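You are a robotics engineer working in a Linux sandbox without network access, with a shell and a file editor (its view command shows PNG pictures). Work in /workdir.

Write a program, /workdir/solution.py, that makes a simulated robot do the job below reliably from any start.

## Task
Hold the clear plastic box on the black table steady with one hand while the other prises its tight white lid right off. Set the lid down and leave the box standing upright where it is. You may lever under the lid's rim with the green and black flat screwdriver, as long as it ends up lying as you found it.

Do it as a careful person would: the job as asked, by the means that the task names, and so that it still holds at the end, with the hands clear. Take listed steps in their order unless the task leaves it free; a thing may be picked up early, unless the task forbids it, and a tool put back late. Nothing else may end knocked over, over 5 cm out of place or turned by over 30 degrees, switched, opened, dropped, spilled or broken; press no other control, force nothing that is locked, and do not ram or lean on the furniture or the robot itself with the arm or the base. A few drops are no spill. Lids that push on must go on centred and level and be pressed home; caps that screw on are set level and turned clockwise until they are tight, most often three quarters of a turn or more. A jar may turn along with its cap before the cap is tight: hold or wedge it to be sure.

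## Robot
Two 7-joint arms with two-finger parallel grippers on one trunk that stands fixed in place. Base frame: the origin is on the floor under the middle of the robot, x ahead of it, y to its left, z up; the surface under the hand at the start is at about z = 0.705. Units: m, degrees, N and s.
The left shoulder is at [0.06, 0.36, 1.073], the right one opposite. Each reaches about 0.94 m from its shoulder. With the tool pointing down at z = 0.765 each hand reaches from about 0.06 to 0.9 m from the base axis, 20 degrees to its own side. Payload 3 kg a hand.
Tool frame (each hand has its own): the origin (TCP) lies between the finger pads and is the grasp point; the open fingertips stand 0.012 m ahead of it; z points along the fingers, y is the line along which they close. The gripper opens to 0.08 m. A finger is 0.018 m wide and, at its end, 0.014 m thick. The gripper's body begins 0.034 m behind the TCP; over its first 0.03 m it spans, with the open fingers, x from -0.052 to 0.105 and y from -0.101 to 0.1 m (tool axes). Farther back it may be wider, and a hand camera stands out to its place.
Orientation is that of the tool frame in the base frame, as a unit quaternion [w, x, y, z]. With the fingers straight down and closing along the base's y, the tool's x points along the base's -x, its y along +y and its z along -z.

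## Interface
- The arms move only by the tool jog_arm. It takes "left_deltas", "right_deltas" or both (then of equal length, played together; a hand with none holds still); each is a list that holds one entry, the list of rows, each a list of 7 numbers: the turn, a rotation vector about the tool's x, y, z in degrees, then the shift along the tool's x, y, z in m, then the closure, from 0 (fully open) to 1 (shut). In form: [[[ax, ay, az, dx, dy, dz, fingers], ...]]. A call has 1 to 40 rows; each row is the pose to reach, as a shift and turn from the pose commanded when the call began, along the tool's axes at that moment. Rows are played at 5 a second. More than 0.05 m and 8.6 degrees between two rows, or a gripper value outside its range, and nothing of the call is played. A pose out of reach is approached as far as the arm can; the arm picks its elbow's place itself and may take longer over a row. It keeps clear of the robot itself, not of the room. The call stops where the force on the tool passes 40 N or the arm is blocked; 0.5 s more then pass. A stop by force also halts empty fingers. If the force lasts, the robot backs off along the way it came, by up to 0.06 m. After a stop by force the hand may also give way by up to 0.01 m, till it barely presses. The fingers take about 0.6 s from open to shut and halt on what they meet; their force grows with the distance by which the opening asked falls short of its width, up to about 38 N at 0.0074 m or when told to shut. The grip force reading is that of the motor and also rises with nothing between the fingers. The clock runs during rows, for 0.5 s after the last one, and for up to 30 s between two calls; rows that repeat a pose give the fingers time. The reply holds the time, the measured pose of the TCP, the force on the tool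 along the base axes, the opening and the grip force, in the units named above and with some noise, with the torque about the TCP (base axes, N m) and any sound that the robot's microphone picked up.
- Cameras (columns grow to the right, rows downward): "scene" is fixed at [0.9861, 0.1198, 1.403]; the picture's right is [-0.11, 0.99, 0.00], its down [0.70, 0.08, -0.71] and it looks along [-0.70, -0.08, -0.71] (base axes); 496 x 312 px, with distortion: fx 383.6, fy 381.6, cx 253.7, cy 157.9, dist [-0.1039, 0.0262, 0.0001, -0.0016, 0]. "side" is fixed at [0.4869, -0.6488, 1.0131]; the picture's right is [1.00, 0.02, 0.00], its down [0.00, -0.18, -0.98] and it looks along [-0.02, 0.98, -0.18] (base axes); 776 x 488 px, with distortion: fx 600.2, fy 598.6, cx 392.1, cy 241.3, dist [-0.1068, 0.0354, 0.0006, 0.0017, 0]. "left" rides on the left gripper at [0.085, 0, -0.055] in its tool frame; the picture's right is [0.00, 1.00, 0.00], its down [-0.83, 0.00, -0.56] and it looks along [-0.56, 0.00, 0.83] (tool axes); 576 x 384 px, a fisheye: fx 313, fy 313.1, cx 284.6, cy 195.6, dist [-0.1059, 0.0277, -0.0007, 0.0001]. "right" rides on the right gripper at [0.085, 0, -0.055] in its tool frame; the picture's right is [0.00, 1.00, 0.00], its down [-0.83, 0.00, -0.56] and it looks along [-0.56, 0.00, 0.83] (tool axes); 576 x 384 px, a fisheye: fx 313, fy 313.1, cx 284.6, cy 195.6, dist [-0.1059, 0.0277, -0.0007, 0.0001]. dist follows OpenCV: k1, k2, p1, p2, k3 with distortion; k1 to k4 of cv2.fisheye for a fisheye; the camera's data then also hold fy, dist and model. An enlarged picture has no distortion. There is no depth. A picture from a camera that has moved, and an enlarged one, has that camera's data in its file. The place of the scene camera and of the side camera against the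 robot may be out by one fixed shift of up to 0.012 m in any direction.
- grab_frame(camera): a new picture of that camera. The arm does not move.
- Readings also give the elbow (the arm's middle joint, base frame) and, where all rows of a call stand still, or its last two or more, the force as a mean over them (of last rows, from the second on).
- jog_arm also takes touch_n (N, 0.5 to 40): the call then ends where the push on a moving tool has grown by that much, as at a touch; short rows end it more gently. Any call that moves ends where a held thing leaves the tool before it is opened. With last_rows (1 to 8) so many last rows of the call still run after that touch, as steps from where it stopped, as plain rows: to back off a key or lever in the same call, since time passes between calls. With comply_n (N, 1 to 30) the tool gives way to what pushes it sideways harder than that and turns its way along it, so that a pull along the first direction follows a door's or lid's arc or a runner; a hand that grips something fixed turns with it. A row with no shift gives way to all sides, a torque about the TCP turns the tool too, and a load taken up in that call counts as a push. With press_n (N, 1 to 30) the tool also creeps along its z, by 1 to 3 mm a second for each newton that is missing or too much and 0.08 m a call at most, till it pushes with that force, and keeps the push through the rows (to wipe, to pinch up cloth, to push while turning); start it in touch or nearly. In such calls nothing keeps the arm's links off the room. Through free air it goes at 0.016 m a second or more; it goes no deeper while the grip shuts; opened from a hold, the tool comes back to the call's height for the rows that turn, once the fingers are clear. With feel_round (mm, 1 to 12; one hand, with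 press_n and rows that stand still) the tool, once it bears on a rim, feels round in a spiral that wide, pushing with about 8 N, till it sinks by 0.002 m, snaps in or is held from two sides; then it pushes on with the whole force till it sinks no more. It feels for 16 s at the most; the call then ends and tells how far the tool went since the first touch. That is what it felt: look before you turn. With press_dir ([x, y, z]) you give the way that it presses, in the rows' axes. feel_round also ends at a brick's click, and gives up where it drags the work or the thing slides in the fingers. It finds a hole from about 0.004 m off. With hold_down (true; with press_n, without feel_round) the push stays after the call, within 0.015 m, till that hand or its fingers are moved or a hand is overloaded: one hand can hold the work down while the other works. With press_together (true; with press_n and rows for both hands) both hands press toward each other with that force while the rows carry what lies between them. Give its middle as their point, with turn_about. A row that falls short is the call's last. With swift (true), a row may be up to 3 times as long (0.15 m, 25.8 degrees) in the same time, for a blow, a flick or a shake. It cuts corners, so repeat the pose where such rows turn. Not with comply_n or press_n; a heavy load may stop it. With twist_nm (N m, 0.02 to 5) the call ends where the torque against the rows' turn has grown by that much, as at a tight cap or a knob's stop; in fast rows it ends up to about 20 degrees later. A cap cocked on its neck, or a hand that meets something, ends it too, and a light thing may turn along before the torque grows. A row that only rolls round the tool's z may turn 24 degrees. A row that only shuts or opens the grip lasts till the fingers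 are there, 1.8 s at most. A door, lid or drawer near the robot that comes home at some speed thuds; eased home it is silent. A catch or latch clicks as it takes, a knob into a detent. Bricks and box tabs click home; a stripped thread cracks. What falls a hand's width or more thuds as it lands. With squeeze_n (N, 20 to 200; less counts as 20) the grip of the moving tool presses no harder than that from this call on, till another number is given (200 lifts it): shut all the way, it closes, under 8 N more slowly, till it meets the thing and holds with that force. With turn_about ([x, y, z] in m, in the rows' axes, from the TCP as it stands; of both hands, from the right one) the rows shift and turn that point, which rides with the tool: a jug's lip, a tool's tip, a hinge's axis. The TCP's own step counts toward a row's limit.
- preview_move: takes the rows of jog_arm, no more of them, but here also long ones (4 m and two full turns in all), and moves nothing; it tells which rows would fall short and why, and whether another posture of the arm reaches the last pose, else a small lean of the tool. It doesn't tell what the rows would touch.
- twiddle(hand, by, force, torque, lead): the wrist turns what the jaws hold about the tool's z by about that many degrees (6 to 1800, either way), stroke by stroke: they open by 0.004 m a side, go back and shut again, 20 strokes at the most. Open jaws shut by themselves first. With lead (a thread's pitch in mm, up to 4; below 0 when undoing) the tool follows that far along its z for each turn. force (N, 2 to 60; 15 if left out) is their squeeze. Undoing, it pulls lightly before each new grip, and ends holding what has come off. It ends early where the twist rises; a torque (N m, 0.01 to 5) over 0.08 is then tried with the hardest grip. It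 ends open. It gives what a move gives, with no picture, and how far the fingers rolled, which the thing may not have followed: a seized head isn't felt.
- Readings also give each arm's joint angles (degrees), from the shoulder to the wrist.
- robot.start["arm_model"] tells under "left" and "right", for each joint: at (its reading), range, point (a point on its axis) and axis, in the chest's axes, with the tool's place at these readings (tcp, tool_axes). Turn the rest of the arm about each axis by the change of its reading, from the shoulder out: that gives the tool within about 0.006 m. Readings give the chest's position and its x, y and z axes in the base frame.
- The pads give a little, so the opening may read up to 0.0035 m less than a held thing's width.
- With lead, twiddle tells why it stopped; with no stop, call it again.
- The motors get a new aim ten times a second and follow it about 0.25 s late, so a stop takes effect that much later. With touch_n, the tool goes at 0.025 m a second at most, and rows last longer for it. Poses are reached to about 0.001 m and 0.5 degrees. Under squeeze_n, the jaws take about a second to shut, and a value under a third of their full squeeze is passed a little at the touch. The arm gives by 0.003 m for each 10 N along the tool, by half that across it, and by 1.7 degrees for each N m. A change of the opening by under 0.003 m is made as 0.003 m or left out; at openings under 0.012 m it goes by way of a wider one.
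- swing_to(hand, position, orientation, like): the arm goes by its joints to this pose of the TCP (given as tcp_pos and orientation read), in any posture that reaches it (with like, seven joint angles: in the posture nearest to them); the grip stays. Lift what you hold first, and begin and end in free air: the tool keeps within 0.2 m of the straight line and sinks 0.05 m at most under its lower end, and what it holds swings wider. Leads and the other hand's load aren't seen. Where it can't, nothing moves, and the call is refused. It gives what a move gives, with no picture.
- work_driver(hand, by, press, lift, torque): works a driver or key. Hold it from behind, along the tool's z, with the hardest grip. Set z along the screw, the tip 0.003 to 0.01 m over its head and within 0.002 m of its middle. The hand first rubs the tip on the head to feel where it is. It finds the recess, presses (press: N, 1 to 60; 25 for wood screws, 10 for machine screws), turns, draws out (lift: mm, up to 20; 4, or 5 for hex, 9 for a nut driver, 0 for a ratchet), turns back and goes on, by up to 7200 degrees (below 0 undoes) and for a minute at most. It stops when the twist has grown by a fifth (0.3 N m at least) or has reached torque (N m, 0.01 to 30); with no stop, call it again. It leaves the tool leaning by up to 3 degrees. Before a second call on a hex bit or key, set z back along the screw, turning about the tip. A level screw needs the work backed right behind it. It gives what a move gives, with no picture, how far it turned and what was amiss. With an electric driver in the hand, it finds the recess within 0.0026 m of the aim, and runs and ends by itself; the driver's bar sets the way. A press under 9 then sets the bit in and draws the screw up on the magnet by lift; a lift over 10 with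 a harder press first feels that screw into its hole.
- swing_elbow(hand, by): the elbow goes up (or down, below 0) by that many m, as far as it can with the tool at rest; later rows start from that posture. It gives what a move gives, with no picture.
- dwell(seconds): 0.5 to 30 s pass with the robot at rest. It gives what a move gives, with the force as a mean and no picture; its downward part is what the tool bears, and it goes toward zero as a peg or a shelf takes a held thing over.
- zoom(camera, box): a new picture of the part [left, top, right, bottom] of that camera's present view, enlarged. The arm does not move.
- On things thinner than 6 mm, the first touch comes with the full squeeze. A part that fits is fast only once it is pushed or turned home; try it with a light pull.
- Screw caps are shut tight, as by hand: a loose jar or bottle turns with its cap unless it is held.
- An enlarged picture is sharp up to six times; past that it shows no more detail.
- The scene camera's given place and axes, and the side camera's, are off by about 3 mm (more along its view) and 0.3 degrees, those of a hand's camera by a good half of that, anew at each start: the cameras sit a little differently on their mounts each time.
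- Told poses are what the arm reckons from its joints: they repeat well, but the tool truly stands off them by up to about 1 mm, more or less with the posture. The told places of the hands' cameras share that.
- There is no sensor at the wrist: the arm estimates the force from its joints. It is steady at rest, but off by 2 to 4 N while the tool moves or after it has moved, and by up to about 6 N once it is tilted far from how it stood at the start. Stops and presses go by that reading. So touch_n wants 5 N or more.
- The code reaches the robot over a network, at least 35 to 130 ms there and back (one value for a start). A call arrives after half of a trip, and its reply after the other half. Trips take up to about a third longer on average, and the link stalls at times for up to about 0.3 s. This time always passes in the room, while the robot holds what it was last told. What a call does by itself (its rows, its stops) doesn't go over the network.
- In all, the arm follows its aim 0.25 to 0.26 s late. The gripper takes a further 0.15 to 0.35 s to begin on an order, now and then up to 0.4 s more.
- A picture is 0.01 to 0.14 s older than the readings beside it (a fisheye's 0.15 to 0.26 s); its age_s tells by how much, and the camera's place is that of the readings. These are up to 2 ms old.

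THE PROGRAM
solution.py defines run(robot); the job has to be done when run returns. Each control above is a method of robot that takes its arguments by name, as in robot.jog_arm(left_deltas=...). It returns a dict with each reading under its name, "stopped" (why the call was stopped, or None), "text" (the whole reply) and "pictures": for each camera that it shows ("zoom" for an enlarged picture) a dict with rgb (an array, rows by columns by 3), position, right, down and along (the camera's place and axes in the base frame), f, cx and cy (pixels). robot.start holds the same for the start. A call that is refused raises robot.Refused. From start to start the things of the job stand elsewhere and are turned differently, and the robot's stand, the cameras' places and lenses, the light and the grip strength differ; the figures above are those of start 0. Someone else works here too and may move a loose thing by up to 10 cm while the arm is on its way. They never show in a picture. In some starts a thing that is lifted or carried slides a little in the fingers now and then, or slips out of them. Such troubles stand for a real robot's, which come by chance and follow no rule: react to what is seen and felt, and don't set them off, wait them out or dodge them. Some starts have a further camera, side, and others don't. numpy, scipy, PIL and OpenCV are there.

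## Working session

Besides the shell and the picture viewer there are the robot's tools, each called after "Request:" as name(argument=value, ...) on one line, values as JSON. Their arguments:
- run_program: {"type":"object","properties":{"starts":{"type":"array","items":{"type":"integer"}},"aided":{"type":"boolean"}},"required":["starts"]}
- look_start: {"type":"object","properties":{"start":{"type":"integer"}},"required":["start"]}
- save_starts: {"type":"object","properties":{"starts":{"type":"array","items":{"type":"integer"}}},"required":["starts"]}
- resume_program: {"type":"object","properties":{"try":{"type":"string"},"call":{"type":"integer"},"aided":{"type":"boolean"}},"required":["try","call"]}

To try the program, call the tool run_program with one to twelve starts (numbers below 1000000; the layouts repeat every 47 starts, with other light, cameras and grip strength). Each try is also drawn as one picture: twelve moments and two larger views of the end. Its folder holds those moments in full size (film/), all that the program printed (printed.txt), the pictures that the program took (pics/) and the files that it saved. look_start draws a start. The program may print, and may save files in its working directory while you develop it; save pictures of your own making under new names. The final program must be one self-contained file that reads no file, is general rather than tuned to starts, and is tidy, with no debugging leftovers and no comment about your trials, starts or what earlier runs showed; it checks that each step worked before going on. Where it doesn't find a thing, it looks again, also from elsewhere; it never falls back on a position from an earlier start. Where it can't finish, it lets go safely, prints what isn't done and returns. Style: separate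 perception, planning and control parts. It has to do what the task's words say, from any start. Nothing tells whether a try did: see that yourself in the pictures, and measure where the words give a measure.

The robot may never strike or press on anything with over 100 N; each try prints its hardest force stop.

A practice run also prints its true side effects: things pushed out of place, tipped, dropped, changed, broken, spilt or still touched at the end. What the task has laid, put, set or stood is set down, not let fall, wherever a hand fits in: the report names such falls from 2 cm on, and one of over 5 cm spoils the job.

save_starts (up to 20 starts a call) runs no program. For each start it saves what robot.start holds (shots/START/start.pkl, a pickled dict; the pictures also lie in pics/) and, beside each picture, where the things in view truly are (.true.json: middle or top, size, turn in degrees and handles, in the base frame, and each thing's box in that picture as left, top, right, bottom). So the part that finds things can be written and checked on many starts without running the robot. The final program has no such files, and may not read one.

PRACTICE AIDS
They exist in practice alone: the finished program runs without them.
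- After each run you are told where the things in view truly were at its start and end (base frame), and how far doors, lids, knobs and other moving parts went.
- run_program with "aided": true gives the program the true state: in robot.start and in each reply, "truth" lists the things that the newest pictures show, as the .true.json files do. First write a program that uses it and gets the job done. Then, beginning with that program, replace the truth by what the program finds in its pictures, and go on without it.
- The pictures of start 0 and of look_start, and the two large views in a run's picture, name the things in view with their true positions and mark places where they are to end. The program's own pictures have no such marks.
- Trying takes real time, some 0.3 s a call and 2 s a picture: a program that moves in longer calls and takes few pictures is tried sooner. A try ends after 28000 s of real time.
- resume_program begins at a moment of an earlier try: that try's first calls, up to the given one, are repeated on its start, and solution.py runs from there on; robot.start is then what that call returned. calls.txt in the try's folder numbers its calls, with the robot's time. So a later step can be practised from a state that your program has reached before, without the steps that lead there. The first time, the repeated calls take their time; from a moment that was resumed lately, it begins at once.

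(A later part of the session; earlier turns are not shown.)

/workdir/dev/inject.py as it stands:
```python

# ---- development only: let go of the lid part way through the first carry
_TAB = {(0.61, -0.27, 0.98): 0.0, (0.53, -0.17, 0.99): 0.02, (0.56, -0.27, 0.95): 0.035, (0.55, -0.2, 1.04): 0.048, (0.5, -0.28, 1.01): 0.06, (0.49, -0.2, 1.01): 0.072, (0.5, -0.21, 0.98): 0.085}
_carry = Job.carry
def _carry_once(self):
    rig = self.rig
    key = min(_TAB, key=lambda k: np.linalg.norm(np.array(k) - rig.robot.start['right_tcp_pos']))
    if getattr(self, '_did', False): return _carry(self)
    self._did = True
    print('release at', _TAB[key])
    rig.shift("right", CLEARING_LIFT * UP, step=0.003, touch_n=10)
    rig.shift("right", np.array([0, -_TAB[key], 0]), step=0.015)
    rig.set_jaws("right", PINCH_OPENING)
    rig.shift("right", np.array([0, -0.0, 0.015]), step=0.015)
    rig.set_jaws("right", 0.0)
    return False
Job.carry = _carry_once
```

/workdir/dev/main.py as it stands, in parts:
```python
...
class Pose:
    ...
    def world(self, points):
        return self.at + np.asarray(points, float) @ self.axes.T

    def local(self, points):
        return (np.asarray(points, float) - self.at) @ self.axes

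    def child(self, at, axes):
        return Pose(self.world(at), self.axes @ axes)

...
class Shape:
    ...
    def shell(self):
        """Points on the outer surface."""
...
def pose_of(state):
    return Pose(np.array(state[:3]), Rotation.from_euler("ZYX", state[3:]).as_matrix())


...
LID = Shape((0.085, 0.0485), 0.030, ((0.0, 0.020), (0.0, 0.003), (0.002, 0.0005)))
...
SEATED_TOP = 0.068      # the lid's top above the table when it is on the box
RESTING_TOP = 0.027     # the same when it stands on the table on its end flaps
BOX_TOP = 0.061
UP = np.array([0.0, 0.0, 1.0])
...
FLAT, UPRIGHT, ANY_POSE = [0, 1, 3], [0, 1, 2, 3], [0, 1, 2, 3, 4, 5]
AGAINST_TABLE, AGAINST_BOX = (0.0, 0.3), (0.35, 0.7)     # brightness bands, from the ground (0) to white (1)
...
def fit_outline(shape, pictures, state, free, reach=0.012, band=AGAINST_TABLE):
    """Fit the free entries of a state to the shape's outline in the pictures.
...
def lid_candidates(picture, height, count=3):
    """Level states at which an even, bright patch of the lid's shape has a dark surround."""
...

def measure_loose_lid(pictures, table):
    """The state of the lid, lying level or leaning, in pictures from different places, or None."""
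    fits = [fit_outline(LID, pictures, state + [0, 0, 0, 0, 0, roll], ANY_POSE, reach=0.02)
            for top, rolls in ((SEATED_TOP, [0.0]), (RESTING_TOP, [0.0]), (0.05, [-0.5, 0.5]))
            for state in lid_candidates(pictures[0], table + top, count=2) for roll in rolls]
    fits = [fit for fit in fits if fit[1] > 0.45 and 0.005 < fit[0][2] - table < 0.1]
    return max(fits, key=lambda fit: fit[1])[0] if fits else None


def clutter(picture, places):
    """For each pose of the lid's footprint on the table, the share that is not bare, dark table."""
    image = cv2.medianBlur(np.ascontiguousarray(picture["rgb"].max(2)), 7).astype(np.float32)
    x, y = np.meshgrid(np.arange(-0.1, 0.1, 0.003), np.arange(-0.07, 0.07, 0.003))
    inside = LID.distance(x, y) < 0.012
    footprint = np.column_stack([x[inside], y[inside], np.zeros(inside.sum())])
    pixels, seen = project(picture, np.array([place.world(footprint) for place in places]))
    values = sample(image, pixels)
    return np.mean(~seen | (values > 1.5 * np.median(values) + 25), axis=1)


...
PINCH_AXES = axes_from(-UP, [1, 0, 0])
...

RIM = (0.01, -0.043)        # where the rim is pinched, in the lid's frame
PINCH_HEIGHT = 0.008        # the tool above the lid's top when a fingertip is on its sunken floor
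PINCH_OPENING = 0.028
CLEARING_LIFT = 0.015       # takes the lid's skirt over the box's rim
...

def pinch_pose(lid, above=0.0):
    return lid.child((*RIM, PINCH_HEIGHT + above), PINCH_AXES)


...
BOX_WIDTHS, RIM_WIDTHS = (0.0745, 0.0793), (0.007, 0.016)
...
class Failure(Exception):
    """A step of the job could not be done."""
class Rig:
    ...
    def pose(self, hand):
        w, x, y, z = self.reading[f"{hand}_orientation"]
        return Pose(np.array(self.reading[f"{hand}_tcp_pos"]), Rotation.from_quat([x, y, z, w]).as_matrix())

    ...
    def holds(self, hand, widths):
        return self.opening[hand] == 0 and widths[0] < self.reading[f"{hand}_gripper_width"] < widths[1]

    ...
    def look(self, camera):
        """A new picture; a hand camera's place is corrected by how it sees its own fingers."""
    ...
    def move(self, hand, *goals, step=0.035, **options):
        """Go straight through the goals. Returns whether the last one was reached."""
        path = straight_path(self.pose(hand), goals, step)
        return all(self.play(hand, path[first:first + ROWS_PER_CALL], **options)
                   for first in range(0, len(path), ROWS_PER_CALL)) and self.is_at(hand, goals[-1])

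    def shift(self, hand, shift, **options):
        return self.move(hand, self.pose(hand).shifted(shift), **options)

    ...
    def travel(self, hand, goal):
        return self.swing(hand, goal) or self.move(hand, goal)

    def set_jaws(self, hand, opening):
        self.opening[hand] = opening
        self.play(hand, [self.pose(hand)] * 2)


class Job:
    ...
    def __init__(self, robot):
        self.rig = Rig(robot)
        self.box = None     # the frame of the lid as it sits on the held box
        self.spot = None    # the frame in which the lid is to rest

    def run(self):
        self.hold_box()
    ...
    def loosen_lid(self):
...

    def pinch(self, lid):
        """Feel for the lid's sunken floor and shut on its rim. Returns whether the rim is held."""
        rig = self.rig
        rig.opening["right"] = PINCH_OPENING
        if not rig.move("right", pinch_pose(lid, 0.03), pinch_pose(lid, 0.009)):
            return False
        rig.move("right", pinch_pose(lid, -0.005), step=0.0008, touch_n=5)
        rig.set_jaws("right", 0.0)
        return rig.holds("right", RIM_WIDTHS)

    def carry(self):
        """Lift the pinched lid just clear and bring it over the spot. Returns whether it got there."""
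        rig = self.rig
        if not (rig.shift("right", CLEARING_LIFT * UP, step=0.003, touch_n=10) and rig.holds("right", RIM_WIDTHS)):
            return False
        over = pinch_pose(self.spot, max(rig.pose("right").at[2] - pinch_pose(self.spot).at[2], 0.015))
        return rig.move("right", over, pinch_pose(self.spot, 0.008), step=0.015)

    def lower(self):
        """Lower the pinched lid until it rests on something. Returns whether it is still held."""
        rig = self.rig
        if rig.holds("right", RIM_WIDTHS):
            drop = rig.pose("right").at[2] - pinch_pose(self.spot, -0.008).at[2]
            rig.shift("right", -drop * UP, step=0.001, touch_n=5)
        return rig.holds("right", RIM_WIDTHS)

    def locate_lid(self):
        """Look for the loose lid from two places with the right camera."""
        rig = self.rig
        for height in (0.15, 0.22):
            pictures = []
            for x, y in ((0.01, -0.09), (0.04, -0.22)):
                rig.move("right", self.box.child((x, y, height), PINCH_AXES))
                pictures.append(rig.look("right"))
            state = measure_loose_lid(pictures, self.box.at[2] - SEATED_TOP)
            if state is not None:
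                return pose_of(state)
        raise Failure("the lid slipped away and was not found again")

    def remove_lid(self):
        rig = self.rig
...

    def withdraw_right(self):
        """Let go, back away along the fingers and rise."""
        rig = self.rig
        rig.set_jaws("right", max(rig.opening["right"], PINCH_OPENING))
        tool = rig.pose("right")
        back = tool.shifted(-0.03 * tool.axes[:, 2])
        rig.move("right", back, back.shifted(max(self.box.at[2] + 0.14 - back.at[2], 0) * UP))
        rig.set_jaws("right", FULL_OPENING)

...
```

```bash
cd /workdir; python - <<'EOF'
s=open('dev/main.py').read()
old=s[s.index('def measure_loose_lid'):s.index('def clutter')]
new='''def measure_loose_lid(pictures, table):
    """The state of the lid, lying level or leaning, in pictures from different places, or None."""
    fits = [fit_outline(LID, pictures, state + [0, 0, 0, 0, 0, roll], ANY_POSE, reach=0.02, band=AGAINST_BOX)
            for top, rolls in ((SEATED_TOP, [0.0, 0.3]), (RESTING_TOP, [0.0]), (0.05, [-0.6, 0.6]))
            for state in lid_candidates(pictures[0], table + top, count=2) for roll in rolls]
    fits = [(state, share) for state, share in fits
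            if share > 0.45 and -0.012 < pose_of(state).world(LID.shell())[:, 2].min() - table < BOX_TOP + 0.012]
    return max(fits, key=lambda fit: fit[1])[0] if fits else None


'''
s=s.replace(old,new)
s=s.replace('''RIM = (0.01, -0.043)        # where the rim is pinched, in the lid's frame
''','''RIGHT_RIM, LEFT_RIM = (0.01, -0.043), (0.01, 0.043)     # where the lid can be pinched, in its frame
''')
s=s.replace('''def pinch_pose(lid, above=0.0):
    return lid.child((*RIM, PINCH_HEIGHT + above), PINCH_AXES)
''','''def choose_rim(lid):
    """A leaning lid is taken by its high rim, which keeps the tilted hand off the table."""
    return LEFT_RIM if lid.axes[2, 1] > 0.12 else RIGHT_RIM


def pinch_pose(lid, rim, above):
    return lid.child((*rim, PINCH_HEIGHT + above), PINCH_AXES)
''')
s=s.replace('''        self.spot = None    # the frame in which the lid is to rest
''','''        self.spot = None    # the frame in which the lid is to rest
        self.rim = RIGHT_RIM
''')
old=s[s.index('    def pinch(self, lid):'):s.index('    def withdraw_right(self):')]
new='''    def pinch(self, lid):
        """Feel for the lid's sunken floor and shut on its rim. Returns whether the rim is held."""
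        rig = self.rig
        rig.opening["right"], self.rim = PINCH_OPENING, choose_rim(lid)
        if not (rig.move("right", pinch_pose(lid, self.rim, 0.05))
                and rig.move("right", pinch_pose(lid, self.rim, 0.016), step=0.005, touch_n=8)):
            return False
        rig.move("right", pinch_pose(lid, self.rim, -0.009), step=0.0008, touch_n=5)
        rig.set_jaws("right", 0.0)
        return rig.holds("right", RIM_WIDTHS)

    def carry(self):
        """Lift the pinched lid just clear and bring it over the spot. Returns whether it got there."""
        rig = self.rig
        if not (rig.shift("right", CLEARING_LIFT * UP, step=0.003, touch_n=10) and rig.holds("right", RIM_WIDTHS)):
            return False
        heights = max(self.height_over_spot(), 0.015), 0.01
        return rig.move("right", *[pinch_pose(self.spot, self.rim, height) for height in heights], step=0.015)

    def height_over_spot(self):
        return self.rig.pose("right").at[2] - self.spot.at[2] - PINCH_HEIGHT

    def lower(self):
        """Lower the pinched lid until it rests on something. Returns whether it is still held."""
        rig = self.rig
        if rig.holds("right", RIM_WIDTHS):
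            rig.shift("right", -(self.height_over_spot() + 0.008) * UP, step=0.001, touch_n=5)
        return rig.holds("right", RIM_WIDTHS)

    def locate_lid(self):
        """Look for the loose lid from two places with the right camera."""
        rig = self.rig
        for height in (0.15, 0.22):
            pictures = []
            for y in (-0.04, -0.16):
                rig.move("right", self.box.child((0.05, y, height), PINCH_AXES))
                pictures.append(rig.look("right"))
            state = measure_loose_lid(pictures, self.box.at[2] - SEATED_TOP)
            if state is not None:
                return pose_of(state)
        raise Failure("the lid slipped away and was not found again")

    def remove_lid(self):
        rig = self.rig
        if not rig.travel("right", pinch_pose(self.box, RIGHT_RIM, 0.09)):
            raise Failure("the right hand cannot reach the lid")
        self.loosen_lid()
        lid = self.box
        for _ in range(6):
            carried = self.pinch(lid) and self.carry()
            held = self.lower()
            self.withdraw_right()
            if carried and held:
                return
            lid = self.locate_lid()
            if held and np.linalg.norm(lid.at - self.box.at) < 0.005:
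                self.loosen_lid()
        raise Failure("the lid could not be carried to the table")

'''
s=s.replace(old,new)
open('dev/main.py','w').write(s)
EOF
grep -n "pinch_pose" dev/main.py; cat dev/main.py dev/debug.py dev/inject.py > solution.py; python -c "import ast;ast.parse(open('/workdir/solution.py').read())"; python -m pyflakes dev/main.py
```

```text
372:def pinch_pose(lid, rim, above):
592:        if not (rig.move("right", pinch_pose(lid, self.rim, 0.05))
593:                and rig.move("right", pinch_pose(lid, self.rim, 0.016), step=0.005, touch_n=8)):
595:        rig.move("right", pinch_pose(lid, self.rim, -0.009), step=0.0008, touch_n=5)
605:        return rig.move("right", *[pinch_pose(self.spot, self.rim, height) for height in heights], step=0.015)
632:        if not rig.travel("right", pinch_pose(self.box, RIGHT_RIM, 0.09)):
python3.13: No module named pyflakes
```

Request:
run_program(starts=[20,21,23,24,25,26], aided=true)

```text
start 20: the program ran to its end; ended at 87 s after 51 calls; force stops 0; side effects: none; picture: runs/016_start20/film.png
truly, at the start (base frame, m): lidded parts box middle [0.63, 0.068, 0.735], turned -180.0 degrees; lid middle [0.63, 0.068, 0.764], turned -180.0 degrees; flat screwdriver middle [0.6, 0.4, 0.72], turned 90.0 degrees; right brass pad middle [0.751, 0.284, 0.749], slid to 0.0 (shut 0.0, open 0.0); left brass pad middle [0.751, 0.328, 0.749], slid to 0.0 (shut 0.0, open 0.0); plug-in relay middle [0.885, -0.133, 0.767], turned 90.0 degrees; test button middle [0.791, 0.325, 0.752], slid to -0.0 (shut 0.0, open 0.003); long clear terminal cover middle [0.867, -0.255, 0.75], turned 90.0 degrees; tester relay base middle [0.785, 0.37, 0.76], slid to 0.0 (shut 0.0, open 0.0); tester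 dial middle [0.751, 0.422, 0.757], turned to 0.0 degrees (shut 0.0, open 80.0); blue wire length middle [0.902, -0.171, 0.767], turned to -0.0 degrees (shut 0.0, open 110.0); fifth rear relay base middle [0.885, -0.159, 0.738], slid to -0.0 (shut 0.0, open 0.0); fourth rear relay base middle [0.885, -0.189, 0.738], slid to -0.0 (shut 0.0, open 0.0); sixth rear relay base middle [0.885, -0.133, 0.739], slid to 0.0 (shut 0.0, open 0.0); seventh rear relay base middle [0.885, -0.106, 0.738], slid to -0.0 (shut 0.0, open 0.0); relay tester middle [0.785, 0.358, 0.726], turned 90.0 degrees
truly, at the end (base frame, m): lidded parts box middle [0.63, 0.069, 0.735], turned 180.0 degrees; lid middle [0.641, -0.071, 0.723], turned -180.0 degrees; eighth rear base third low rear screw middle [0.854, -0.041, 0.733], turned to 0.0 degrees (shut 0.0, open 1440.0); eighth rear base second low rear screw middle [0.854, -0.048, 0.733], turned to 0.0 degrees (shut 0.0, open 1440.0); eighth rear base first low rear screw middle [0.854, -0.055, 0.733], turned to 0.0 degrees (shut 0.0, open 1440.0); eighth rear base fourth high rear screw middle [0.865, -0.038, 0.743], turned to 0.0 degrees (shut 0.0, open 1440.0); eighth rear base third high rear screw middle [0.865, -0.045, 0.743], turned to 0.0 degrees (shut 0.0, open 1440.0); eighth rear base second high rear screw middle [0.865, -0.052, 0.743], turned to 0.0 degrees (shut 0.0, open 1440.0); eighth rear base first high rear screw middle [0.865, -0.059, 0.743], turned to 0.0 degrees (shut 0.0, open 1440.0); board wire middle [0.883, -0.081, 0.77], turned 90.0 degrees; short clear terminal cover middle [0.871, -0.077, 0.75], turned 90.0 degrees; seventh rear base third low rear screw middle [0.854, -0.099, 0.733], turned to 0.0 degrees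 (shut 0.0, open 1440.0); seventh rear base fourth high rear screw middle [0.865, -0.096, 0.743], turned to 0.0 degrees (shut 0.0, open 1440.0); seventh rear base second low rear screw middle [0.854, -0.106, 0.733], turned to 0.0 degrees (shut 0.0, open 1440.0); seventh rear base third high rear screw middle [0.865, -0.103, 0.743], turned to 0.0 degrees (shut 0.0, open 1440.0); third covered short block screw middle [0.873, -0.068, 0.74], turned to 0.0 degrees (shut 0.0, open 1440.0)
truly, parts that move: right brass pad slides from 0 (shut) to 0 (open) mm: 0 at the start, 0 to 0 on the way, 0 at the end; left brass pad slides from 0 (shut) to 0 (open) mm: 0 at the start, 0 to 0 on the way, 0 at the end; test button slides from 0 (shut) to 3 (open) mm: -0 at the start, -0 to -0 on the way, -0 at the end; tester relay base slides from 0 (shut) to 0 (open) mm: 0 at the start, 0 to 0 on the way, 0 at the end; tester dial turns from 0 (shut) to 80 (open) degrees: 0 at the start, 0 to 0 on the way, 0 at the end; blue wire length turns from 0 (shut) to 110 (open) degrees: -0 at the start, -0 to -0 on the way, 0 at the end; fifth rear relay base slides from 0 (shut) to 0 (open) mm: -0 at the start, -0 to -0 on the way, -0 at the end; fourth rear relay base slides from 0 (shut) to 0 (open) mm: -0 at the start, -0 to -0 on the way, -0 at the end
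release at 0.02
Done: the lid lies on the table and the box stands open in its place.
overlook, grip_box, prise:pop, prise, pinch, lower=False, locate_lid, pinch, carry, lower

start 21: the program ran to its end; ended at 109 s after 63 calls; force stops 0; side effects: none; picture: runs/016_start21/film.png
truly, at the start (base frame, m): lidded parts box middle [0.58, 0.059, 0.735], turned -180.0 degrees; lid middle [0.58, 0.059, 0.764], turned -180.0 degrees; long clear terminal cover middle [0.817, -0.305, 0.75], turned 90.0 degrees; right brass pad middle [0.701, 0.275, 0.749], slid to 0.0 (shut 0.0, open 0.0); plug-in relay middle [0.835, -0.183, 0.767], turned 90.0 degrees; plug-in relay middle [0.835, -0.371, 0.767], turned 90.0 degrees; left brass pad middle [0.701, 0.319, 0.749], slid to 0.0 (shut 0.0, open 0.0); board wire middle [0.856, -0.259, 0.766], turned 90.0 degrees; blue wire length middle [0.853, -0.221, 0.767], turned to -0.0 degrees (shut 0.0, open 110.0); fourth rear relay base middle [0.835, -0.239, 0.738], slid to -0.0 (shut 0.0, open 0.0); flat screwdriver middle [0.55, 0.35, 0.72], turned 90.0 degrees; fifth rear relay base middle [0.835, -0.209, 0.738], slid to -0.0 (shut 0.0, open 0.0); board wire middle [0.833, -0.131, 0.77], turned 90.0 degrees; black wire length middle [0.855, -0.216, 0.761], turned to -0.0 degrees (shut 0.0, open 110.0); board wire middle [0.859, -0.315, 0.757], turned 90.0 degrees; sixth rear relay base middle [0.835, -0.183, 0.739], slid to 0.0 (shut 0.0, open 0.0)
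truly, at the end (base frame, m): lidded parts box middle [0.581, 0.061, 0.735], turned -180.0 degrees; lid middle [0.593, -0.08, 0.723], turned -180.0 degrees; eighth rear base third low rear screw middle [0.804, -0.091, 0.733], turned to 0.0 degrees (shut 0.0, open 1440.0); eighth rear base fourth high rear screw middle [0.815, -0.088, 0.743], turned to 0.0 degrees (shut 0.0, open 1440.0); eighth rear base second low rear screw middle [0.804, -0.098, 0.733], turned to 0.0 degrees (shut 0.0, open 1440.0); eighth rear base third high rear screw middle [0.815, -0.095, 0.743], turned to 0.0 degrees (shut 0.0, open 1440.0); eighth rear base first low rear screw middle [0.804, -0.105, 0.733], turned to 0.0 degrees (shut 0.0, open 1440.0); eighth rear base second high rear screw middle [0.815, -0.102, 0.743], turned to 0.0 degrees (shut 0.0, open 1440.0); eighth rear base first high rear screw middle [0.815, -0.109, 0.743], turned to 0.0 degrees (shut 0.0, open 1440.0); board wire middle [0.833, -0.131, 0.77], turned 90.0 degrees; short clear terminal cover middle [0.821, -0.127, 0.75], turned 90.0 degrees; yellow wire length middle [0.845, -0.104, 0.767], turned to 0.0 degrees (shut 0.0, open 110.0); third covered short block screw middle [0.823, -0.118, 0.74], turned to 0.0 degrees (shut 0.0, open 1440.0); second covered short block screw middle [0.823, -0.127, 0.74], turned to 0.0 degrees (shut 0.0, open 1440.0); first covered short block screw middle [0.823, -0.136, 0.74], turned to 0.0 degrees (shut 0.0, open 1440.0); eighth rear relay base middle [0.835, -0.098, 0.738], slid to -0.0 (shut 0.0, open 0.0)
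truly, parts that move: right brass pad slides from 0 (shut) to 0 (open) mm: 0 at the start, 0 to 0 on the way, 0 at the end; left brass pad slides from 0 (shut) to 0 (open) mm: 0 at the start, 0 to 0 on the way, 0 at the end; blue wire length turns from 0 (shut) to 110 (open) degrees: -0 at the start, -0 to -0 on the way, 0 at the end; fourth rear relay base slides from 0 (shut) to 0 (open) mm: -0 at the start, -0 to -0 on the way, -0 at the end; fifth rear relay base slides from 0 (shut) to 0 (open) mm: -0 at the start, -0 to -0 on the way, -0 at the end; black wire length turns from 0 (shut) to 110 (open) degrees: -0 at the start, -0 to -0 on the way, 0 at the end; sixth rear relay base slides from 0 (shut) to 0 (open) mm: 0 at the start, 0 to 0 on the way, 0 at the end; yellow wire length turns from 0 (shut) to 110 (open) degrees: -0 at the start, -0 to -0 on the way, 0 at the end
release at 0.035
Done: the lid lies on the table and the box stands open in its place.
overlook, grip_box, prise:pop, prise, pinch, lower=False, locate_lid, pinch, carry:STOP  1 (right hand): the held thing left the tool; the comma, carry=False, lower=False, locate_lid, pinch, carry, lower

start 23: the program ran to its end; ended at 87 s after 50 calls; force stops 0; side effects: none; picture: runs/016_start23/film.png
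truly, at the start (base frame, m): lidded parts box middle [0.55, 0.1, 0.735], turned -180.0 degrees; lid middle [0.55, 0.1, 0.764], turned -180.0 degrees; flat screwdriver middle [0.6, 0.35, 0.72], turned 90.0 degrees; right brass pad middle [0.671, 0.316, 0.749], slid to 0.0 (shut 0.0, open 0.0); left brass pad middle [0.671, 0.36, 0.749], slid to 0.0 (shut 0.0, open 0.0); test button middle [0.711, 0.357, 0.752], slid to -0.0 (shut 0.0, open 0.003); tester relay base middle [0.705, 0.402, 0.76], slid to 0.0 (shut 0.0, open 0.0); tester dial middle [0.671, 0.454, 0.757], turned to 0.0 degrees (shut 0.0, open 80.0); relay tester middle [0.705, 0.39, 0.726], turned 90.0 degrees; nine volt battery middle [0.741, 0.452, 0.773], turned 90.0 degrees; battery holder middle [0.741, 0.452, 0.753], slid to 0.0 (shut 0.0, open 0.0); plug-in relay middle [0.666, 0.55, 0.718], turned 98.0 degrees; plug-in relay middle [0.885, -0.183, 0.767], turned 90.0 degrees; board wire middle [0.883, -0.131, 0.77], turned 90.0 degrees; short clear terminal cover middle [0.871, -0.127, 0.75], turned 90.0 degrees; plug-in relay middle [0.703, 0.552, 0.718], turned 99.0 degrees
truly, at the end (base frame, m): lidded parts box middle [0.551, 0.101, 0.735], turned -180.0 degrees; lid middle [0.562, -0.039, 0.723], turned -180.0 degrees; flat screwdriver middle [0.6, 0.35, 0.72], turned 90.0 degrees; black wire length middle [0.854, 0.072, 0.707], turned to 0.0 degrees (shut 0.0, open 110.0); right brass pad middle [0.671, 0.316, 0.749], slid to 0.0 (shut 0.0, open 0.0); blue wire length middle [0.843, 0.135, 0.707], turned to 0.0 degrees (shut 0.0, open 110.0); short clear terminal cover middle [0.871, -0.127, 0.75], turned 90.0 degrees; board wire middle [0.883, -0.131, 0.77], turned 90.0 degrees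; yellow wire length middle [0.895, -0.104, 0.767], turned to 0.0 degrees (shut 0.0, open 110.0); black wire length middle [0.881, 0.049, 0.709], turned to 0.0 degrees (shut 0.0, open 110.0); eighth rear relay base middle [0.885, -0.098, 0.738], slid to -0.0 (shut 0.0, open 0.0); blue wire length middle [0.868, 0.11, 0.707], turned to 0.0 degrees (shut 0.0, open 110.0); black wire length middle [0.882, 0.055, 0.707], turned to 0.0 degrees (shut 0.0, open 110.0); left brass pad middle [0.671, 0.36, 0.749], slid to 0.0 (shut 0.0, open 0.0); fork lead middle [0.894, 0.085, 0.706], turned 90.0 degrees; plug-in relay middle [0.885, -0.183, 0.767], turned 90.0 degrees
truly, parts that move: right brass pad slides from 0 (shut) to 0 (open) mm: 0 at the start, 0 to 0 on the way, 0 at the end; left brass pad slides from 0 (shut) to 0 (open) mm: 0 at the start, 0 to 0 on the way, 0 at the end; test button slides from 0 (shut) to 3 (open) mm: -0 at the start, -0 to -0 on the way, -0 at the end; tester relay base slides from 0 (shut) to 0 (open) mm: 0 at the start, 0 to 0 on the way, 0 at the end; tester dial turns from 0 (shut) to 80 (open) degrees: 0 at the start, 0 to 0 on the way, 0 at the end; battery holder slides from 0 (shut) to 0 (open) mm: 0 at the start, 0 to 0 on the way, 0 at the end; yellow wire length turns from 0 (shut) to 110 (open) degrees: -0 at the start, -0 to -0 on the way, 0 at the end; blue wire length turns from 0 (shut) to 110 (open) degrees: -0 at the start, -0 to -0 on the way, -0 at the end
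release at 0.048
Done: the lid lies on the table and the box stands open in its place.
overlook, grip_box, prise:pop, prise, pinch, lower=False, locate_lid, pinch, carry, lower

start 24: the program ran to its end; ended at 86 s after 50 calls; force stops 0; side effects: none; picture: runs/016_start24/film.png
truly, at the start (base frame, m): lidded parts box middle [0.582, 0.05, 0.735], turned -180.0 degrees; lid middle [0.582, 0.05, 0.764], turned -180.0 degrees; flat screwdriver middle [0.6, 0.3, 0.72], turned 90.0 degrees; right brass pad middle [0.703, 0.266, 0.749], slid to 0.0 (shut 0.0, open 0.0); left brass pad middle [0.703, 0.31, 0.749], slid to 0.0 (shut 0.0, open 0.0); test button middle [0.743, 0.307, 0.752], slid to -0.0 (shut 0.0, open 0.003); tester dial middle [0.703, 0.404, 0.757], turned to 0.0 degrees (shut 0.0, open 80.0); tester relay base middle [0.737, 0.352, 0.76], slid to 0.0 (shut 0.0, open 0.0); relay tester middle [0.737, 0.34, 0.726], turned 90.0 degrees; nine volt battery middle [0.773, 0.402, 0.773], turned 90.0 degrees; battery holder middle [0.773, 0.402, 0.753], slid to 0.0 (shut 0.0, open 0.0)
truly, at the end (base frame, m): lidded parts box middle [0.582, 0.051, 0.735], turned 180.0 degrees; lid middle [0.599, -0.092, 0.723], turned -180.0 degrees; flat screwdriver middle [0.6, 0.3, 0.72], turned 90.0 degrees; black wire length middle [0.854, 0.022, 0.707], turned to 0.0 degrees (shut 0.0, open 110.0); short clear terminal cover middle [0.871, -0.177, 0.75], turned 90.0 degrees; board wire middle [0.883, -0.181, 0.77], turned 90.0 degrees; blue wire length middle [0.843, 0.085, 0.707], turned to 0.0 degrees (shut 0.0, open 110.0); yellow wire length middle [0.895, -0.154, 0.767], turned to 0.0 degrees (shut 0.0, open 110.0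); eighth rear relay base middle [0.885, -0.148, 0.738], slid to -0.0 (shut 0.0, open 0.0); black wire length middle [0.881, -0.001, 0.709], turned to 0.0 degrees (shut 0.0, open 110.0); right brass pad middle [0.703, 0.266, 0.749], slid to 0.0 (shut 0.0, open 0.0); plug-in relay middle [0.885, -0.233, 0.767], turned 90.0 degrees; seventh rear relay base middle [0.885, -0.206, 0.738], slid to -0.0 (shut 0.0, open 0.0); yellow wire length middle [0.921, -0.029, 0.717], turned to 0.0 degrees (shut 0.0, open 110.0); sixth rear relay base middle [0.885, -0.233, 0.739], slid to 0.0 (shut 0.0, open 0.0); black wire length middle [0.924, -0.056, 0.709], turned to 0.0 degrees (shut 0.0, open 110.0)
truly, parts that move: right brass pad slides from 0 (shut) to 0 (open) mm: 0 at the start, 0 to 0 on the way, 0 at the end; left brass pad slides from 0 (shut) to 0 (open) mm: 0 at the start, 0 to 0 on the way, 0 at the end; test button slides from 0 (shut) to 3 (open) mm: -0 at the start, -0 to -0 on the way, -0 at the end; tester dial turns from 0 (shut) to 80 (open) degrees: 0 at the start, 0 to 0 on the way, 0 at the end; tester relay base slides from 0 (shut) to 0 (open) mm: 0 at the start, 0 to 0 on the way, 0 at the end; battery holder slides from 0 (shut) to 0 (open) mm: 0 at the start, 0 to 0 on the way, 0 at the end; blue wire length turns from 0 (shut) to 110 (open) degrees: 0 at the start, 0 to 0 on the way, 0 at the end; black wire length turns from 0 (shut) to 110 (open) degrees: 0 at the start, 0 to 0 on the way, 0 at the end
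release at 0.06
Done: the lid lies on the table and the box stands open in its place.
overlook, grip_box, prise:pop, prise, pinch, lower=False, locate_lid, pinch, carry, lower

start 25: the program ran to its end; ended at 110 s after 64 calls; force stops 0; side effects: none; picture: runs/016_start25/film.png
truly, at the start (base frame, m): lidded parts box middle [0.63, 0.054, 0.735], turned 180.0 degrees; lid middle [0.63, 0.054, 0.764], turned 180.0 degrees; flat screwdriver middle [0.6, 0.35, 0.72], turned 90.0 degrees; right brass pad middle [0.751, 0.27, 0.749], slid to 0.0 (shut 0.0, open 0.0); left brass pad middle [0.751, 0.314, 0.749], slid to 0.0 (shut 0.0, open 0.0); test button middle [0.791, 0.311, 0.752], slid to -0.0 (shut 0.0, open 0.003); tester relay base middle [0.785, 0.356, 0.76], slid to 0.0 (shut 0.0, open 0.0); tester dial middle [0.751, 0.408, 0.757], turned to 0.0 degrees (shut 0.0, open 80.0); relay tester middle [0.785, 0.344, 0.726], turned 90.0 degrees; nine volt battery middle [0.821, 0.406, 0.773], turned 90.0 degrees; blue wire length middle [0.843, 0.134, 0.707], turned to 0.0 degrees (shut 0.0, open 110.0); battery holder middle [0.821, 0.406, 0.753], slid to 0.0 (shut 0.0, open 0.0)
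truly, at the end (base frame, m): lidded parts box middle [0.631, 0.055, 0.735], turned 180.0 degrees; lid middle [0.643, -0.085, 0.723], turned 180.0 degrees; board wire middle [0.883, -0.131, 0.77], turned 90.0 degrees; seventh rear base third low rear screw middle [0.853, -0.15, 0.733], turned to 0.0 degrees (shut 0.0, open 1440.0); eighth rear base first low rear screw middle [0.853, -0.106, 0.733], turned to 0.0 degrees (shut 0.0, open 1440.0); seventh rear base second low rear screw middle [0.853, -0.157, 0.733], turned to 0.0 degrees (shut 0.0, open 1440.0); eighth rear base second low rear screw middle [0.853, -0.099, 0.733], turned to 0.0 degrees (shut 0.0, open 1440.0); seventh rear base first low rear screw middle [0.853, -0.164, 0.733], turned to 0.0 degrees (shut 0.0, open 1440.0); eighth rear base third low rear screw middle [0.853, -0.092, 0.733], turned to 0.0 degrees (shut 0.0, open 1440.0); seventh rear base fourth high rear screw middle [0.864, -0.146, 0.743], turned to 0.0 degrees (shut 0.0, open 1440.0); eighth rear base first high rear screw middle [0.864, -0.109, 0.743], turned to 0.0 degrees (shut 0.0, open 1440.0); short clear terminal cover middle [0.871, -0.128, 0.75], turned 90.0 degrees; seventh rear base third high rear screw middle [0.864, -0.153, 0.743], turned to 0.0 degrees (shut 0.0, open 1440.0); eighth rear base second high rear screw middle [0.864, -0.102, 0.743], turned to 0.0 degrees (shut 0.0, open 1440.0); seventh rear base second high rear screw middle [0.864, -0.16, 0.743], turned to 0.0 degrees (shut 0.0, open 1440.0); eighth rear base third high rear screw middle [0.864, -0.095, 0.743], turned to 0.0 degrees (shut 0.0, open 1440.0)
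truly, parts that move: right brass pad slides from 0 (shut) to 0 (open) mm: 0 at the start, 0 to 0 on the way, 0 at the end; left brass pad slides from 0 (shut) to 0 (open) mm: 0 at the start, 0 to 0 on the way, 0 at the end; test button slides from 0 (shut) to 3 (open) mm: -0 at the start, -0 to -0 on the way, -0 at the end; tester relay base slides from 0 (shut) to 0 (open) mm: 0 at the start, 0 to 0 on the way, 0 at the end; tester dial turns from 0 (shut) to 80 (open) degrees: 0 at the start, 0 to 0 on the way, 0 at the end; blue wire length turns from 0 (shut) to 110 (open) degrees: 0 at the start, 0 to 0 on the way, 0 at the end; battery holder slides from 0 (shut) to 0 (open) mm: 0 at the start, 0 to 0 on the way, 0 at the end; blue wire length turns from 0 (shut) to 110 (open) degrees: 0 at the start, 0 to 0 on the way, 0 at the end
release at 0.072
Done: the lid lies on the table and the box stands open in its place.
overlook, grip_box, prise:pop, prise, pinch, lower=False, locate_lid, pinch, carry:STOP  8 (right hand): the held thing left the tool; the comma, carry=False, lower=False, locate_lid, pinch, carry, lower

start 26: the program ran to its end; ended at 128 s after 75 calls; force stops 0; side effects: none; picture: runs/016_start26/film.png
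truly, at the start (base frame, m): lidded parts box middle [0.63, 0.055, 0.735], turned -180.0 degrees; lid middle [0.63, 0.055, 0.764], turned -180.0 degrees; flat screwdriver middle [0.6, 0.35, 0.72], turned 90.0 degrees; right brass pad middle [0.751, 0.271, 0.749], slid to 0.0 (shut 0.0, open 0.0); left brass pad middle [0.751, 0.315, 0.749], slid to 0.0 (shut 0.0, open 0.0); test button middle [0.791, 0.312, 0.752], slid to -0.0 (shut 0.0, open 0.003); tester relay base middle [0.785, 0.357, 0.76], slid to 0.0 (shut 0.0, open 0.0); tester dial middle [0.751, 0.409, 0.757], turned to 0.0 degrees (shut 0.0, open 80.0); relay tester middle [0.785, 0.345, 0.726], turned 90.0 degrees; plug-in relay middle [0.885, -0.183, 0.767], turned 90.0 degrees; board wire middle [0.883, -0.131, 0.77], turned 90.0 degrees; nine volt battery middle [0.821, 0.407, 0.773], turned 90.0 degrees; long clear terminal cover middle [0.867, -0.305, 0.75], turned 90.0 degrees; short clear terminal cover middle [0.871, -0.127, 0.75], turned 90.0 degrees
truly, at the end (base frame, m): lidded parts box middle [0.63, 0.056, 0.735], turned -180.0 degrees; lid middle [0.64, -0.086, 0.723], turned -180.0 degrees; board wire middle [0.883, -0.131, 0.77], turned 90.0 degrees; seventh rear base third low rear screw middle [0.854, -0.149, 0.733], turned to 0.0 degrees (shut 0.0, open 1440.0); eighth rear base first low rear screw middle [0.854, -0.105, 0.733], turned to 0.0 degrees (shut 0.0, open 1440.0); seventh rear base second low rear screw middle [0.854, -0.156, 0.733], turned to 0.0 degrees (shut 0.0, open 1440.0); eighth rear base second low rear screw middle [0.854, -0.098, 0.733], turned to 0.0 degrees (shut 0.0, open 1440.0); seventh rear base first low rear screw middle [0.854, -0.163, 0.733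], turned to 0.0 degrees (shut 0.0, open 1440.0); eighth rear base third low rear screw middle [0.854, -0.091, 0.733], turned to 0.0 degrees (shut 0.0, open 1440.0); seventh rear base fourth high rear screw middle [0.865, -0.146, 0.743], turned to 0.0 degrees (shut 0.0, open 1440.0); eighth rear base first high rear screw middle [0.865, -0.109, 0.743], turned to 0.0 degrees (shut 0.0, open 1440.0); short clear terminal cover middle [0.871, -0.127, 0.75], turned 90.0 degrees; seventh rear base third high rear screw middle [0.865, -0.153, 0.743], turned to 0.0 degrees (shut 0.0, open 1440.0); eighth rear base second high rear screw middle [0.865, -0.102, 0.743], turned to 0.0 degrees (shut 0.0, open 1440.0); seventh rear base second high rear screw middle [0.865, -0.16, 0.743], turned to 0.0 degrees (shut 0.0, open 1440.0); eighth rear base third high rear screw middle [0.865, -0.095, 0.743], turned to 0.0 degrees (shut 0.0, open 1440.0)
truly, parts that move: right brass pad slides from 0 (shut) to 0 (open) mm: 0 at the start, 0 to 0 on the way, 0 at the end; left brass pad slides from 0 (shut) to 0 (open) mm: 0 at the start, 0 to 0 on the way, 0 at the end; test button slides from 0 (shut) to 3 (open) mm: -0 at the start, -0 to -0 on the way, -0 at the end; tester relay base slides from 0 (shut) to 0 (open) mm: 0 at the start, 0 to 0 on the way, 0 at the end; tester dial turns from 0 (shut) to 80 (open) degrees: 0 at the start, 0 to 0 on the way, 0 at the end; blue wire length turns from 0 (shut) to 110 (open) degrees: 0 at the start, 0 to 0 on the way, 0 at the end; black wire length turns from 0 (shut) to 110 (open) degrees: 0 at the start, 0 to 0 on the way, 0 at the end; blue wire length turns from 0 (shut) to 110 (open) degrees: 0 at the start, 0 to 0 on the way, 0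 at the end
release at 0.085
Done: the lid lies on the table and the box stands open in its place.
overlook, grip_box, prise:pop, prise, pinch, lower=False, locate_lid, pinch=False, lower=False, locate_lid, pinch=False, lower=False, locate_lid, pinch, carry, lower
```

```bash
cd /workdir; show(){ sed -n '/-> pinch True/,$p' runs/$1/log.txt | grep -v -e withdraw -e 'cam None' -e '      fit' -e 'locate_lid jog' | sed -e 's/jog_ [^|]*F \([^w]*\)w[^|]*|/L \1|/' -e 's/stopped in row \([0-9]*\) (right hand): the/STOP \1/' -e 's/lidd\[[^]]*\]y[-0-9]*//' | cut -c1-200 | sed -n "$2"; }; show 016_start26 '6,40p'; echo; show 016_start21 '6,36p'; echo; show 016_start25 '6,24p'
```

```text
 32 remove_lid L 3 1 -0 | 639.3 -72.1 813.1 F -0 1 1 w0.0   t0 lid[634, -36, 732]y-177t22
      -> lower False
 37 locate_lid grab  t0 lid[636, -36, 731]y-177t21
      cam -1.9 -1.6 -1.0
 39 locate_lid grab  t0 lid[637, -36, 731]y-177t20
      -> locate_lid 636.2 -38.6 740.1 z 0.01 -0.36 0.93
 40 pinch      L 4 2 -0 | 644.7 -19.0 810.5 F 0 1 1 w28.3   t0 lid[638, -37, 731]y-177t19
 41 pinch      L 4 2 0 | 644.3 -6.4 777.4 F -0 2 1 w28.3   t0 lid[638, -37, 730]y-177t19
 42 pinch      L 4 2 -1 | 644.5 -4.4 773.0 F 1 -0 3 w28.3  STOP 10 force on the tool changed by as much as was asked; the t0 lid[639, -37, 730]y-177t18
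 43 pinch      L 3 0 -1 | 644.5 -4.6 773.5 F 0 2 3 w0.0   t0 lid[639, -37, 730]y-176t17
      -> pinch False
      -> lower False
 48 locate_lid grab  t0 lid[642, -38, 729]y-176t15
 50 locate_lid grab  t0 lid[642, -39, 729]y-176t15
      -> locate_lid 641.7 -40.2 739.9 z 0.01 -0.28 0.96
 51 pinch      L 4 1 1 | 648.7 -15.7 807.7 F 0 1 2 w28.0   t0 lid[643, -39, 729]y-176t14
 52 pinch      L 4 1 1 | 649.3 -4.3 774.7 F 2 0 1 w28.0   t0 lid[645, -37, 723]y-175t0
 53 pinch      L 4 1 1 | 649.4 -4.4 774.5 F 2 -1 2 w28.0  STOP 6 force on the tool changed by as much as was asked; the  t0 lid[645, -37, 723]y-175t0
 54 pinch      L 4 3 0 | 649.4 -3.7 774.6 F 2 -1 2 w0.0   t0 lid[645, -37, 723]y-175t0
      -> pinch False
      -> lower False
 59 locate_lid grab  t0 lid[645, -37, 723]y-175t0
 61 locate_lid grab  t0 lid[645, -37, 723]y-175t0
      -> locate_lid 644.6 -35.2 733.6 z -0.01 -0.01 1.00
 62 pinch      L 4 2 1 | 658.1 -77.5 791.7 F 0 -1 1 w27.6   t0 lid[645, -37, 723]y-175t0
 63 pinch      L 4 1 1 | 659.2 -76.8 757.3 F 1 1 1 w27.6   t0 lid[645, -37, 723]y-175t0
 64 pinch      L 4 2 0 | 658.8 -77.6 740.8 F 2 1 1 w27.6  STOP 25 force on the tool changed by as much as was asked; the t0 lid[645, -37, 723]y-175t0
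 65 pinch      L 4 1 1 | 658.8 -77.6 741.0 F 2 2 1 w10.9   t0 lid[645, -37, 723]y-175t0
      -> pinch True
 66 carry      L 4 1 1 | 658.9 -77.8 756.0 F 1 1 -0 w10.9   t0 lid[645, -37, 738]y-175t1
 67 carry      L 4 2 1 | 649.8 -127.8 750.8 F 2 -1 -0 w10.9   t0 lid[640, -86, 732]y-180t1
      -> carry True
 68 lower      L 4 1 1 | 649.8 -128.2 740.7 F -1 1 2 w10.9  STOP 13 force on the tool changed by as much as was asked; the t0 lid[640, -87, 723]y-180t0
      -> lower True
 75 check_resu grab  t0 lid[640, -86, 723]y-180t0

 29 remove_lid L 1 -2 -1 | 589.8 -18.8 812.2 F -0 1 -3 w0.0   t0 lid[597, -3, 755]y174t42
      -> lower False
 34 locate_lid grab  t0 lid[600, -18, 743]y-173t40
      cam -0.1 -0.4 0.0
 36 locate_lid grab  t0 lid[600, -19, 743]y-173t40
      -> locate_lid 601.2 -23.8 749.4 z 0.06 -0.65 0.75
 37 pinch      L 1 -0 -1 | 612.3 -28.9 821.8 F 0 -2 -4 w28.1   t0 lid[601, -19, 743]y-173t40
 38 pinch      L 1 -0 -1 | 608.4 -7.1 795.8 F 0 -0 -1 w28.1   t0 lid[602, -19, 743]y-172t40
 39 pinch      L 1 -0 -1 | 606.8 5.2 784.1 F -0 -0 -2 w27.9  STOP 25 force on the tool changed by as much as was asked; the t0 lid[603, -17, 743]y-172t40
 40 pinch      L 1 -1 -2 | 606.8 5.3 784.0 F -0 -0 -2 w10.7   t0 lid[602, -16, 743]y-172t40
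      -> pinch True
 41 carry      L 1 -1 -2 | 606.4 5.1 798.6 F -0 0 -3 w12.2   t0 lid[603, -5, 746]y-172t47
 42 carry      L 1 -1 -2 | 606.8 3.3 798.1 F 1 -1 -2 w0.0  STOP 1 held thing left the tool; the commanded pose is now the t0 lid[603, -7, 746]y-172t46
      -> carry False
      -> lower False
 47 locate_lid grab  t0 lid[603, -13, 744]y-171t41
 49 locate_lid grab  t0 lid[604, -14, 743]y-171t41
      -> locate_lid 605.0 -20.3 750.8 z 0.10 -0.67 0.73
 50 pinch      L 1 -0 -2 | 616.3 -27.3 823.0 F -0 0 -2 w27.9   t0 lid[605, -15, 743]y-171t41
 51 pinch      L 1 -1 -2 | 611.8 -3.6 797.5 F -1 -0 -2 w27.9   t0 lid[605, -15, 743]y-171t40
 52 pinch      L 1 -0 -1 | 610.5 7.9 785.2 F -1 -0 -2 w27.9  STOP 26 force on the tool changed by as much as was asked; the t0 lid[606, -15, 743]y-170t40
 53 pinch      L 1 -1 -2 | 610.5 7.9 785.0 F -1 0 -2 w10.7   t0 lid[606, -13, 744]y-170t42
      -> pinch True
 54 carry      L 2 -1 -2 | 610.4 8.0 799.5 F -1 -1 -5 w10.7   t0 lid[606, -12, 758]y-170t42
 55 carry      L 1 -0 -0 | 601.1 -37.9 751.6 F 0 0 0 w10.7   t0 lid[593, -80, 731]y-180t2
      -> carry True
 56 lower      L 2 -0 -1 | 600.8 -37.3 742.0 F 0 1 -1 w10.7  STOP 14 force on the tool changed by as much as was asked; the t0 lid[593, -80, 724]y-180t1
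      -> lower True
 63 check_resu grab  t0 lid[593, -80, 723]y-180t0

 30 remove_lid L -1 -0 2 | 639.1 -60.8 812.3 F 1 -1 1 w0.0   t0 lid[639, -31, 743]y-175t40
      -> lower False
 35 locate_lid grab  t0 lid[643, -28, 743]y-174t40
      cam -4.4 0.1 2.5
 37 locate_lid grab  t0 lid[644, -27, 743]y-174t40
      -> locate_lid 642.3 -34.5 748.3 z 0.06 -0.63 0.77
 38 pinch      L -1 -1 1 | 653.3 -37.9 819.8 F -0 -1 0 w27.9   t0 lid[647, -25, 743]y-174t40
 39 pinch      L -0 -2 1 | 650.4 -15.2 794.9 F -0 -0 2 w27.9   t0 lid[648, -25, 743]y-173t40
 40 pinch      L -0 -1 1 | 649.8 -4.0 780.5 F 0 -1 2 w27.9  STOP 27 force on the tool changed by as much as was asked; the t0 lid[649, -23, 743]y-173t40
 41 pinch      L -0 -2 2 | 650.1 -4.2 783.1 F -0 -0 8 w11.0   t0 lid[650, -27, 743]y-174t40
      -> pinch True
 42 carry      L -0 -2 2 | 650.0 -4.2 795.7 F -0 -1 2 w11.0   t0 lid[649, -27, 755]y-174t40
 43 carry      L -1 -2 2 | 650.7 -42.3 751.7 F 0 1 1 w0.0  STOP 8 held thing left the tool; the commanded pose is now the t0 lid[649, -85, 723]y-179t0
      -> carry False
      -> lower False
 48 locate_lid grab  t0 lid[649, -85, 723]y-179t0
 50 locate_lid grab  t0 lid[649, -85, 723]y-179t0
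      -> locate_lid 648.4 -87.3 732.4 z 0.00 -0.04 1.00
 51 pinch      L -1 -1 2 | 659.7 -133.6 788.7 F 0 -0 -1 w28.2   t0 lid[649, -85, 723]y-179t0
```

```bash
cd /workdir; python - <<'EOF'
s=open('dev/main.py').read()
old=s[s.index('def choose_rim'):s.index('def pinch_pose')]
new='''def choose_rim(lid, box):
    """A lid that leans over the box is taken by its high rim, which keeps the tilted hand off the table."""
    left, right = (box.local(lid.world((*rim, 0)))[2] for rim in (LEFT_RIM, RIGHT_RIM))
    return LEFT_RIM if left > max(right + 0.01, BOX_TOP - SEATED_TOP) else RIGHT_RIM


'''
s=s.replace(old,new).replace("choose_rim(lid)\n","choose_rim(lid, self.box)\n")
open('dev/main.py','w').write(s)
EOF
cat dev/main.py dev/debug.py > solution.py; python -c "import ast;ast.parse(open('/workdir/solution.py').read())"
```

```text
(no output)
```

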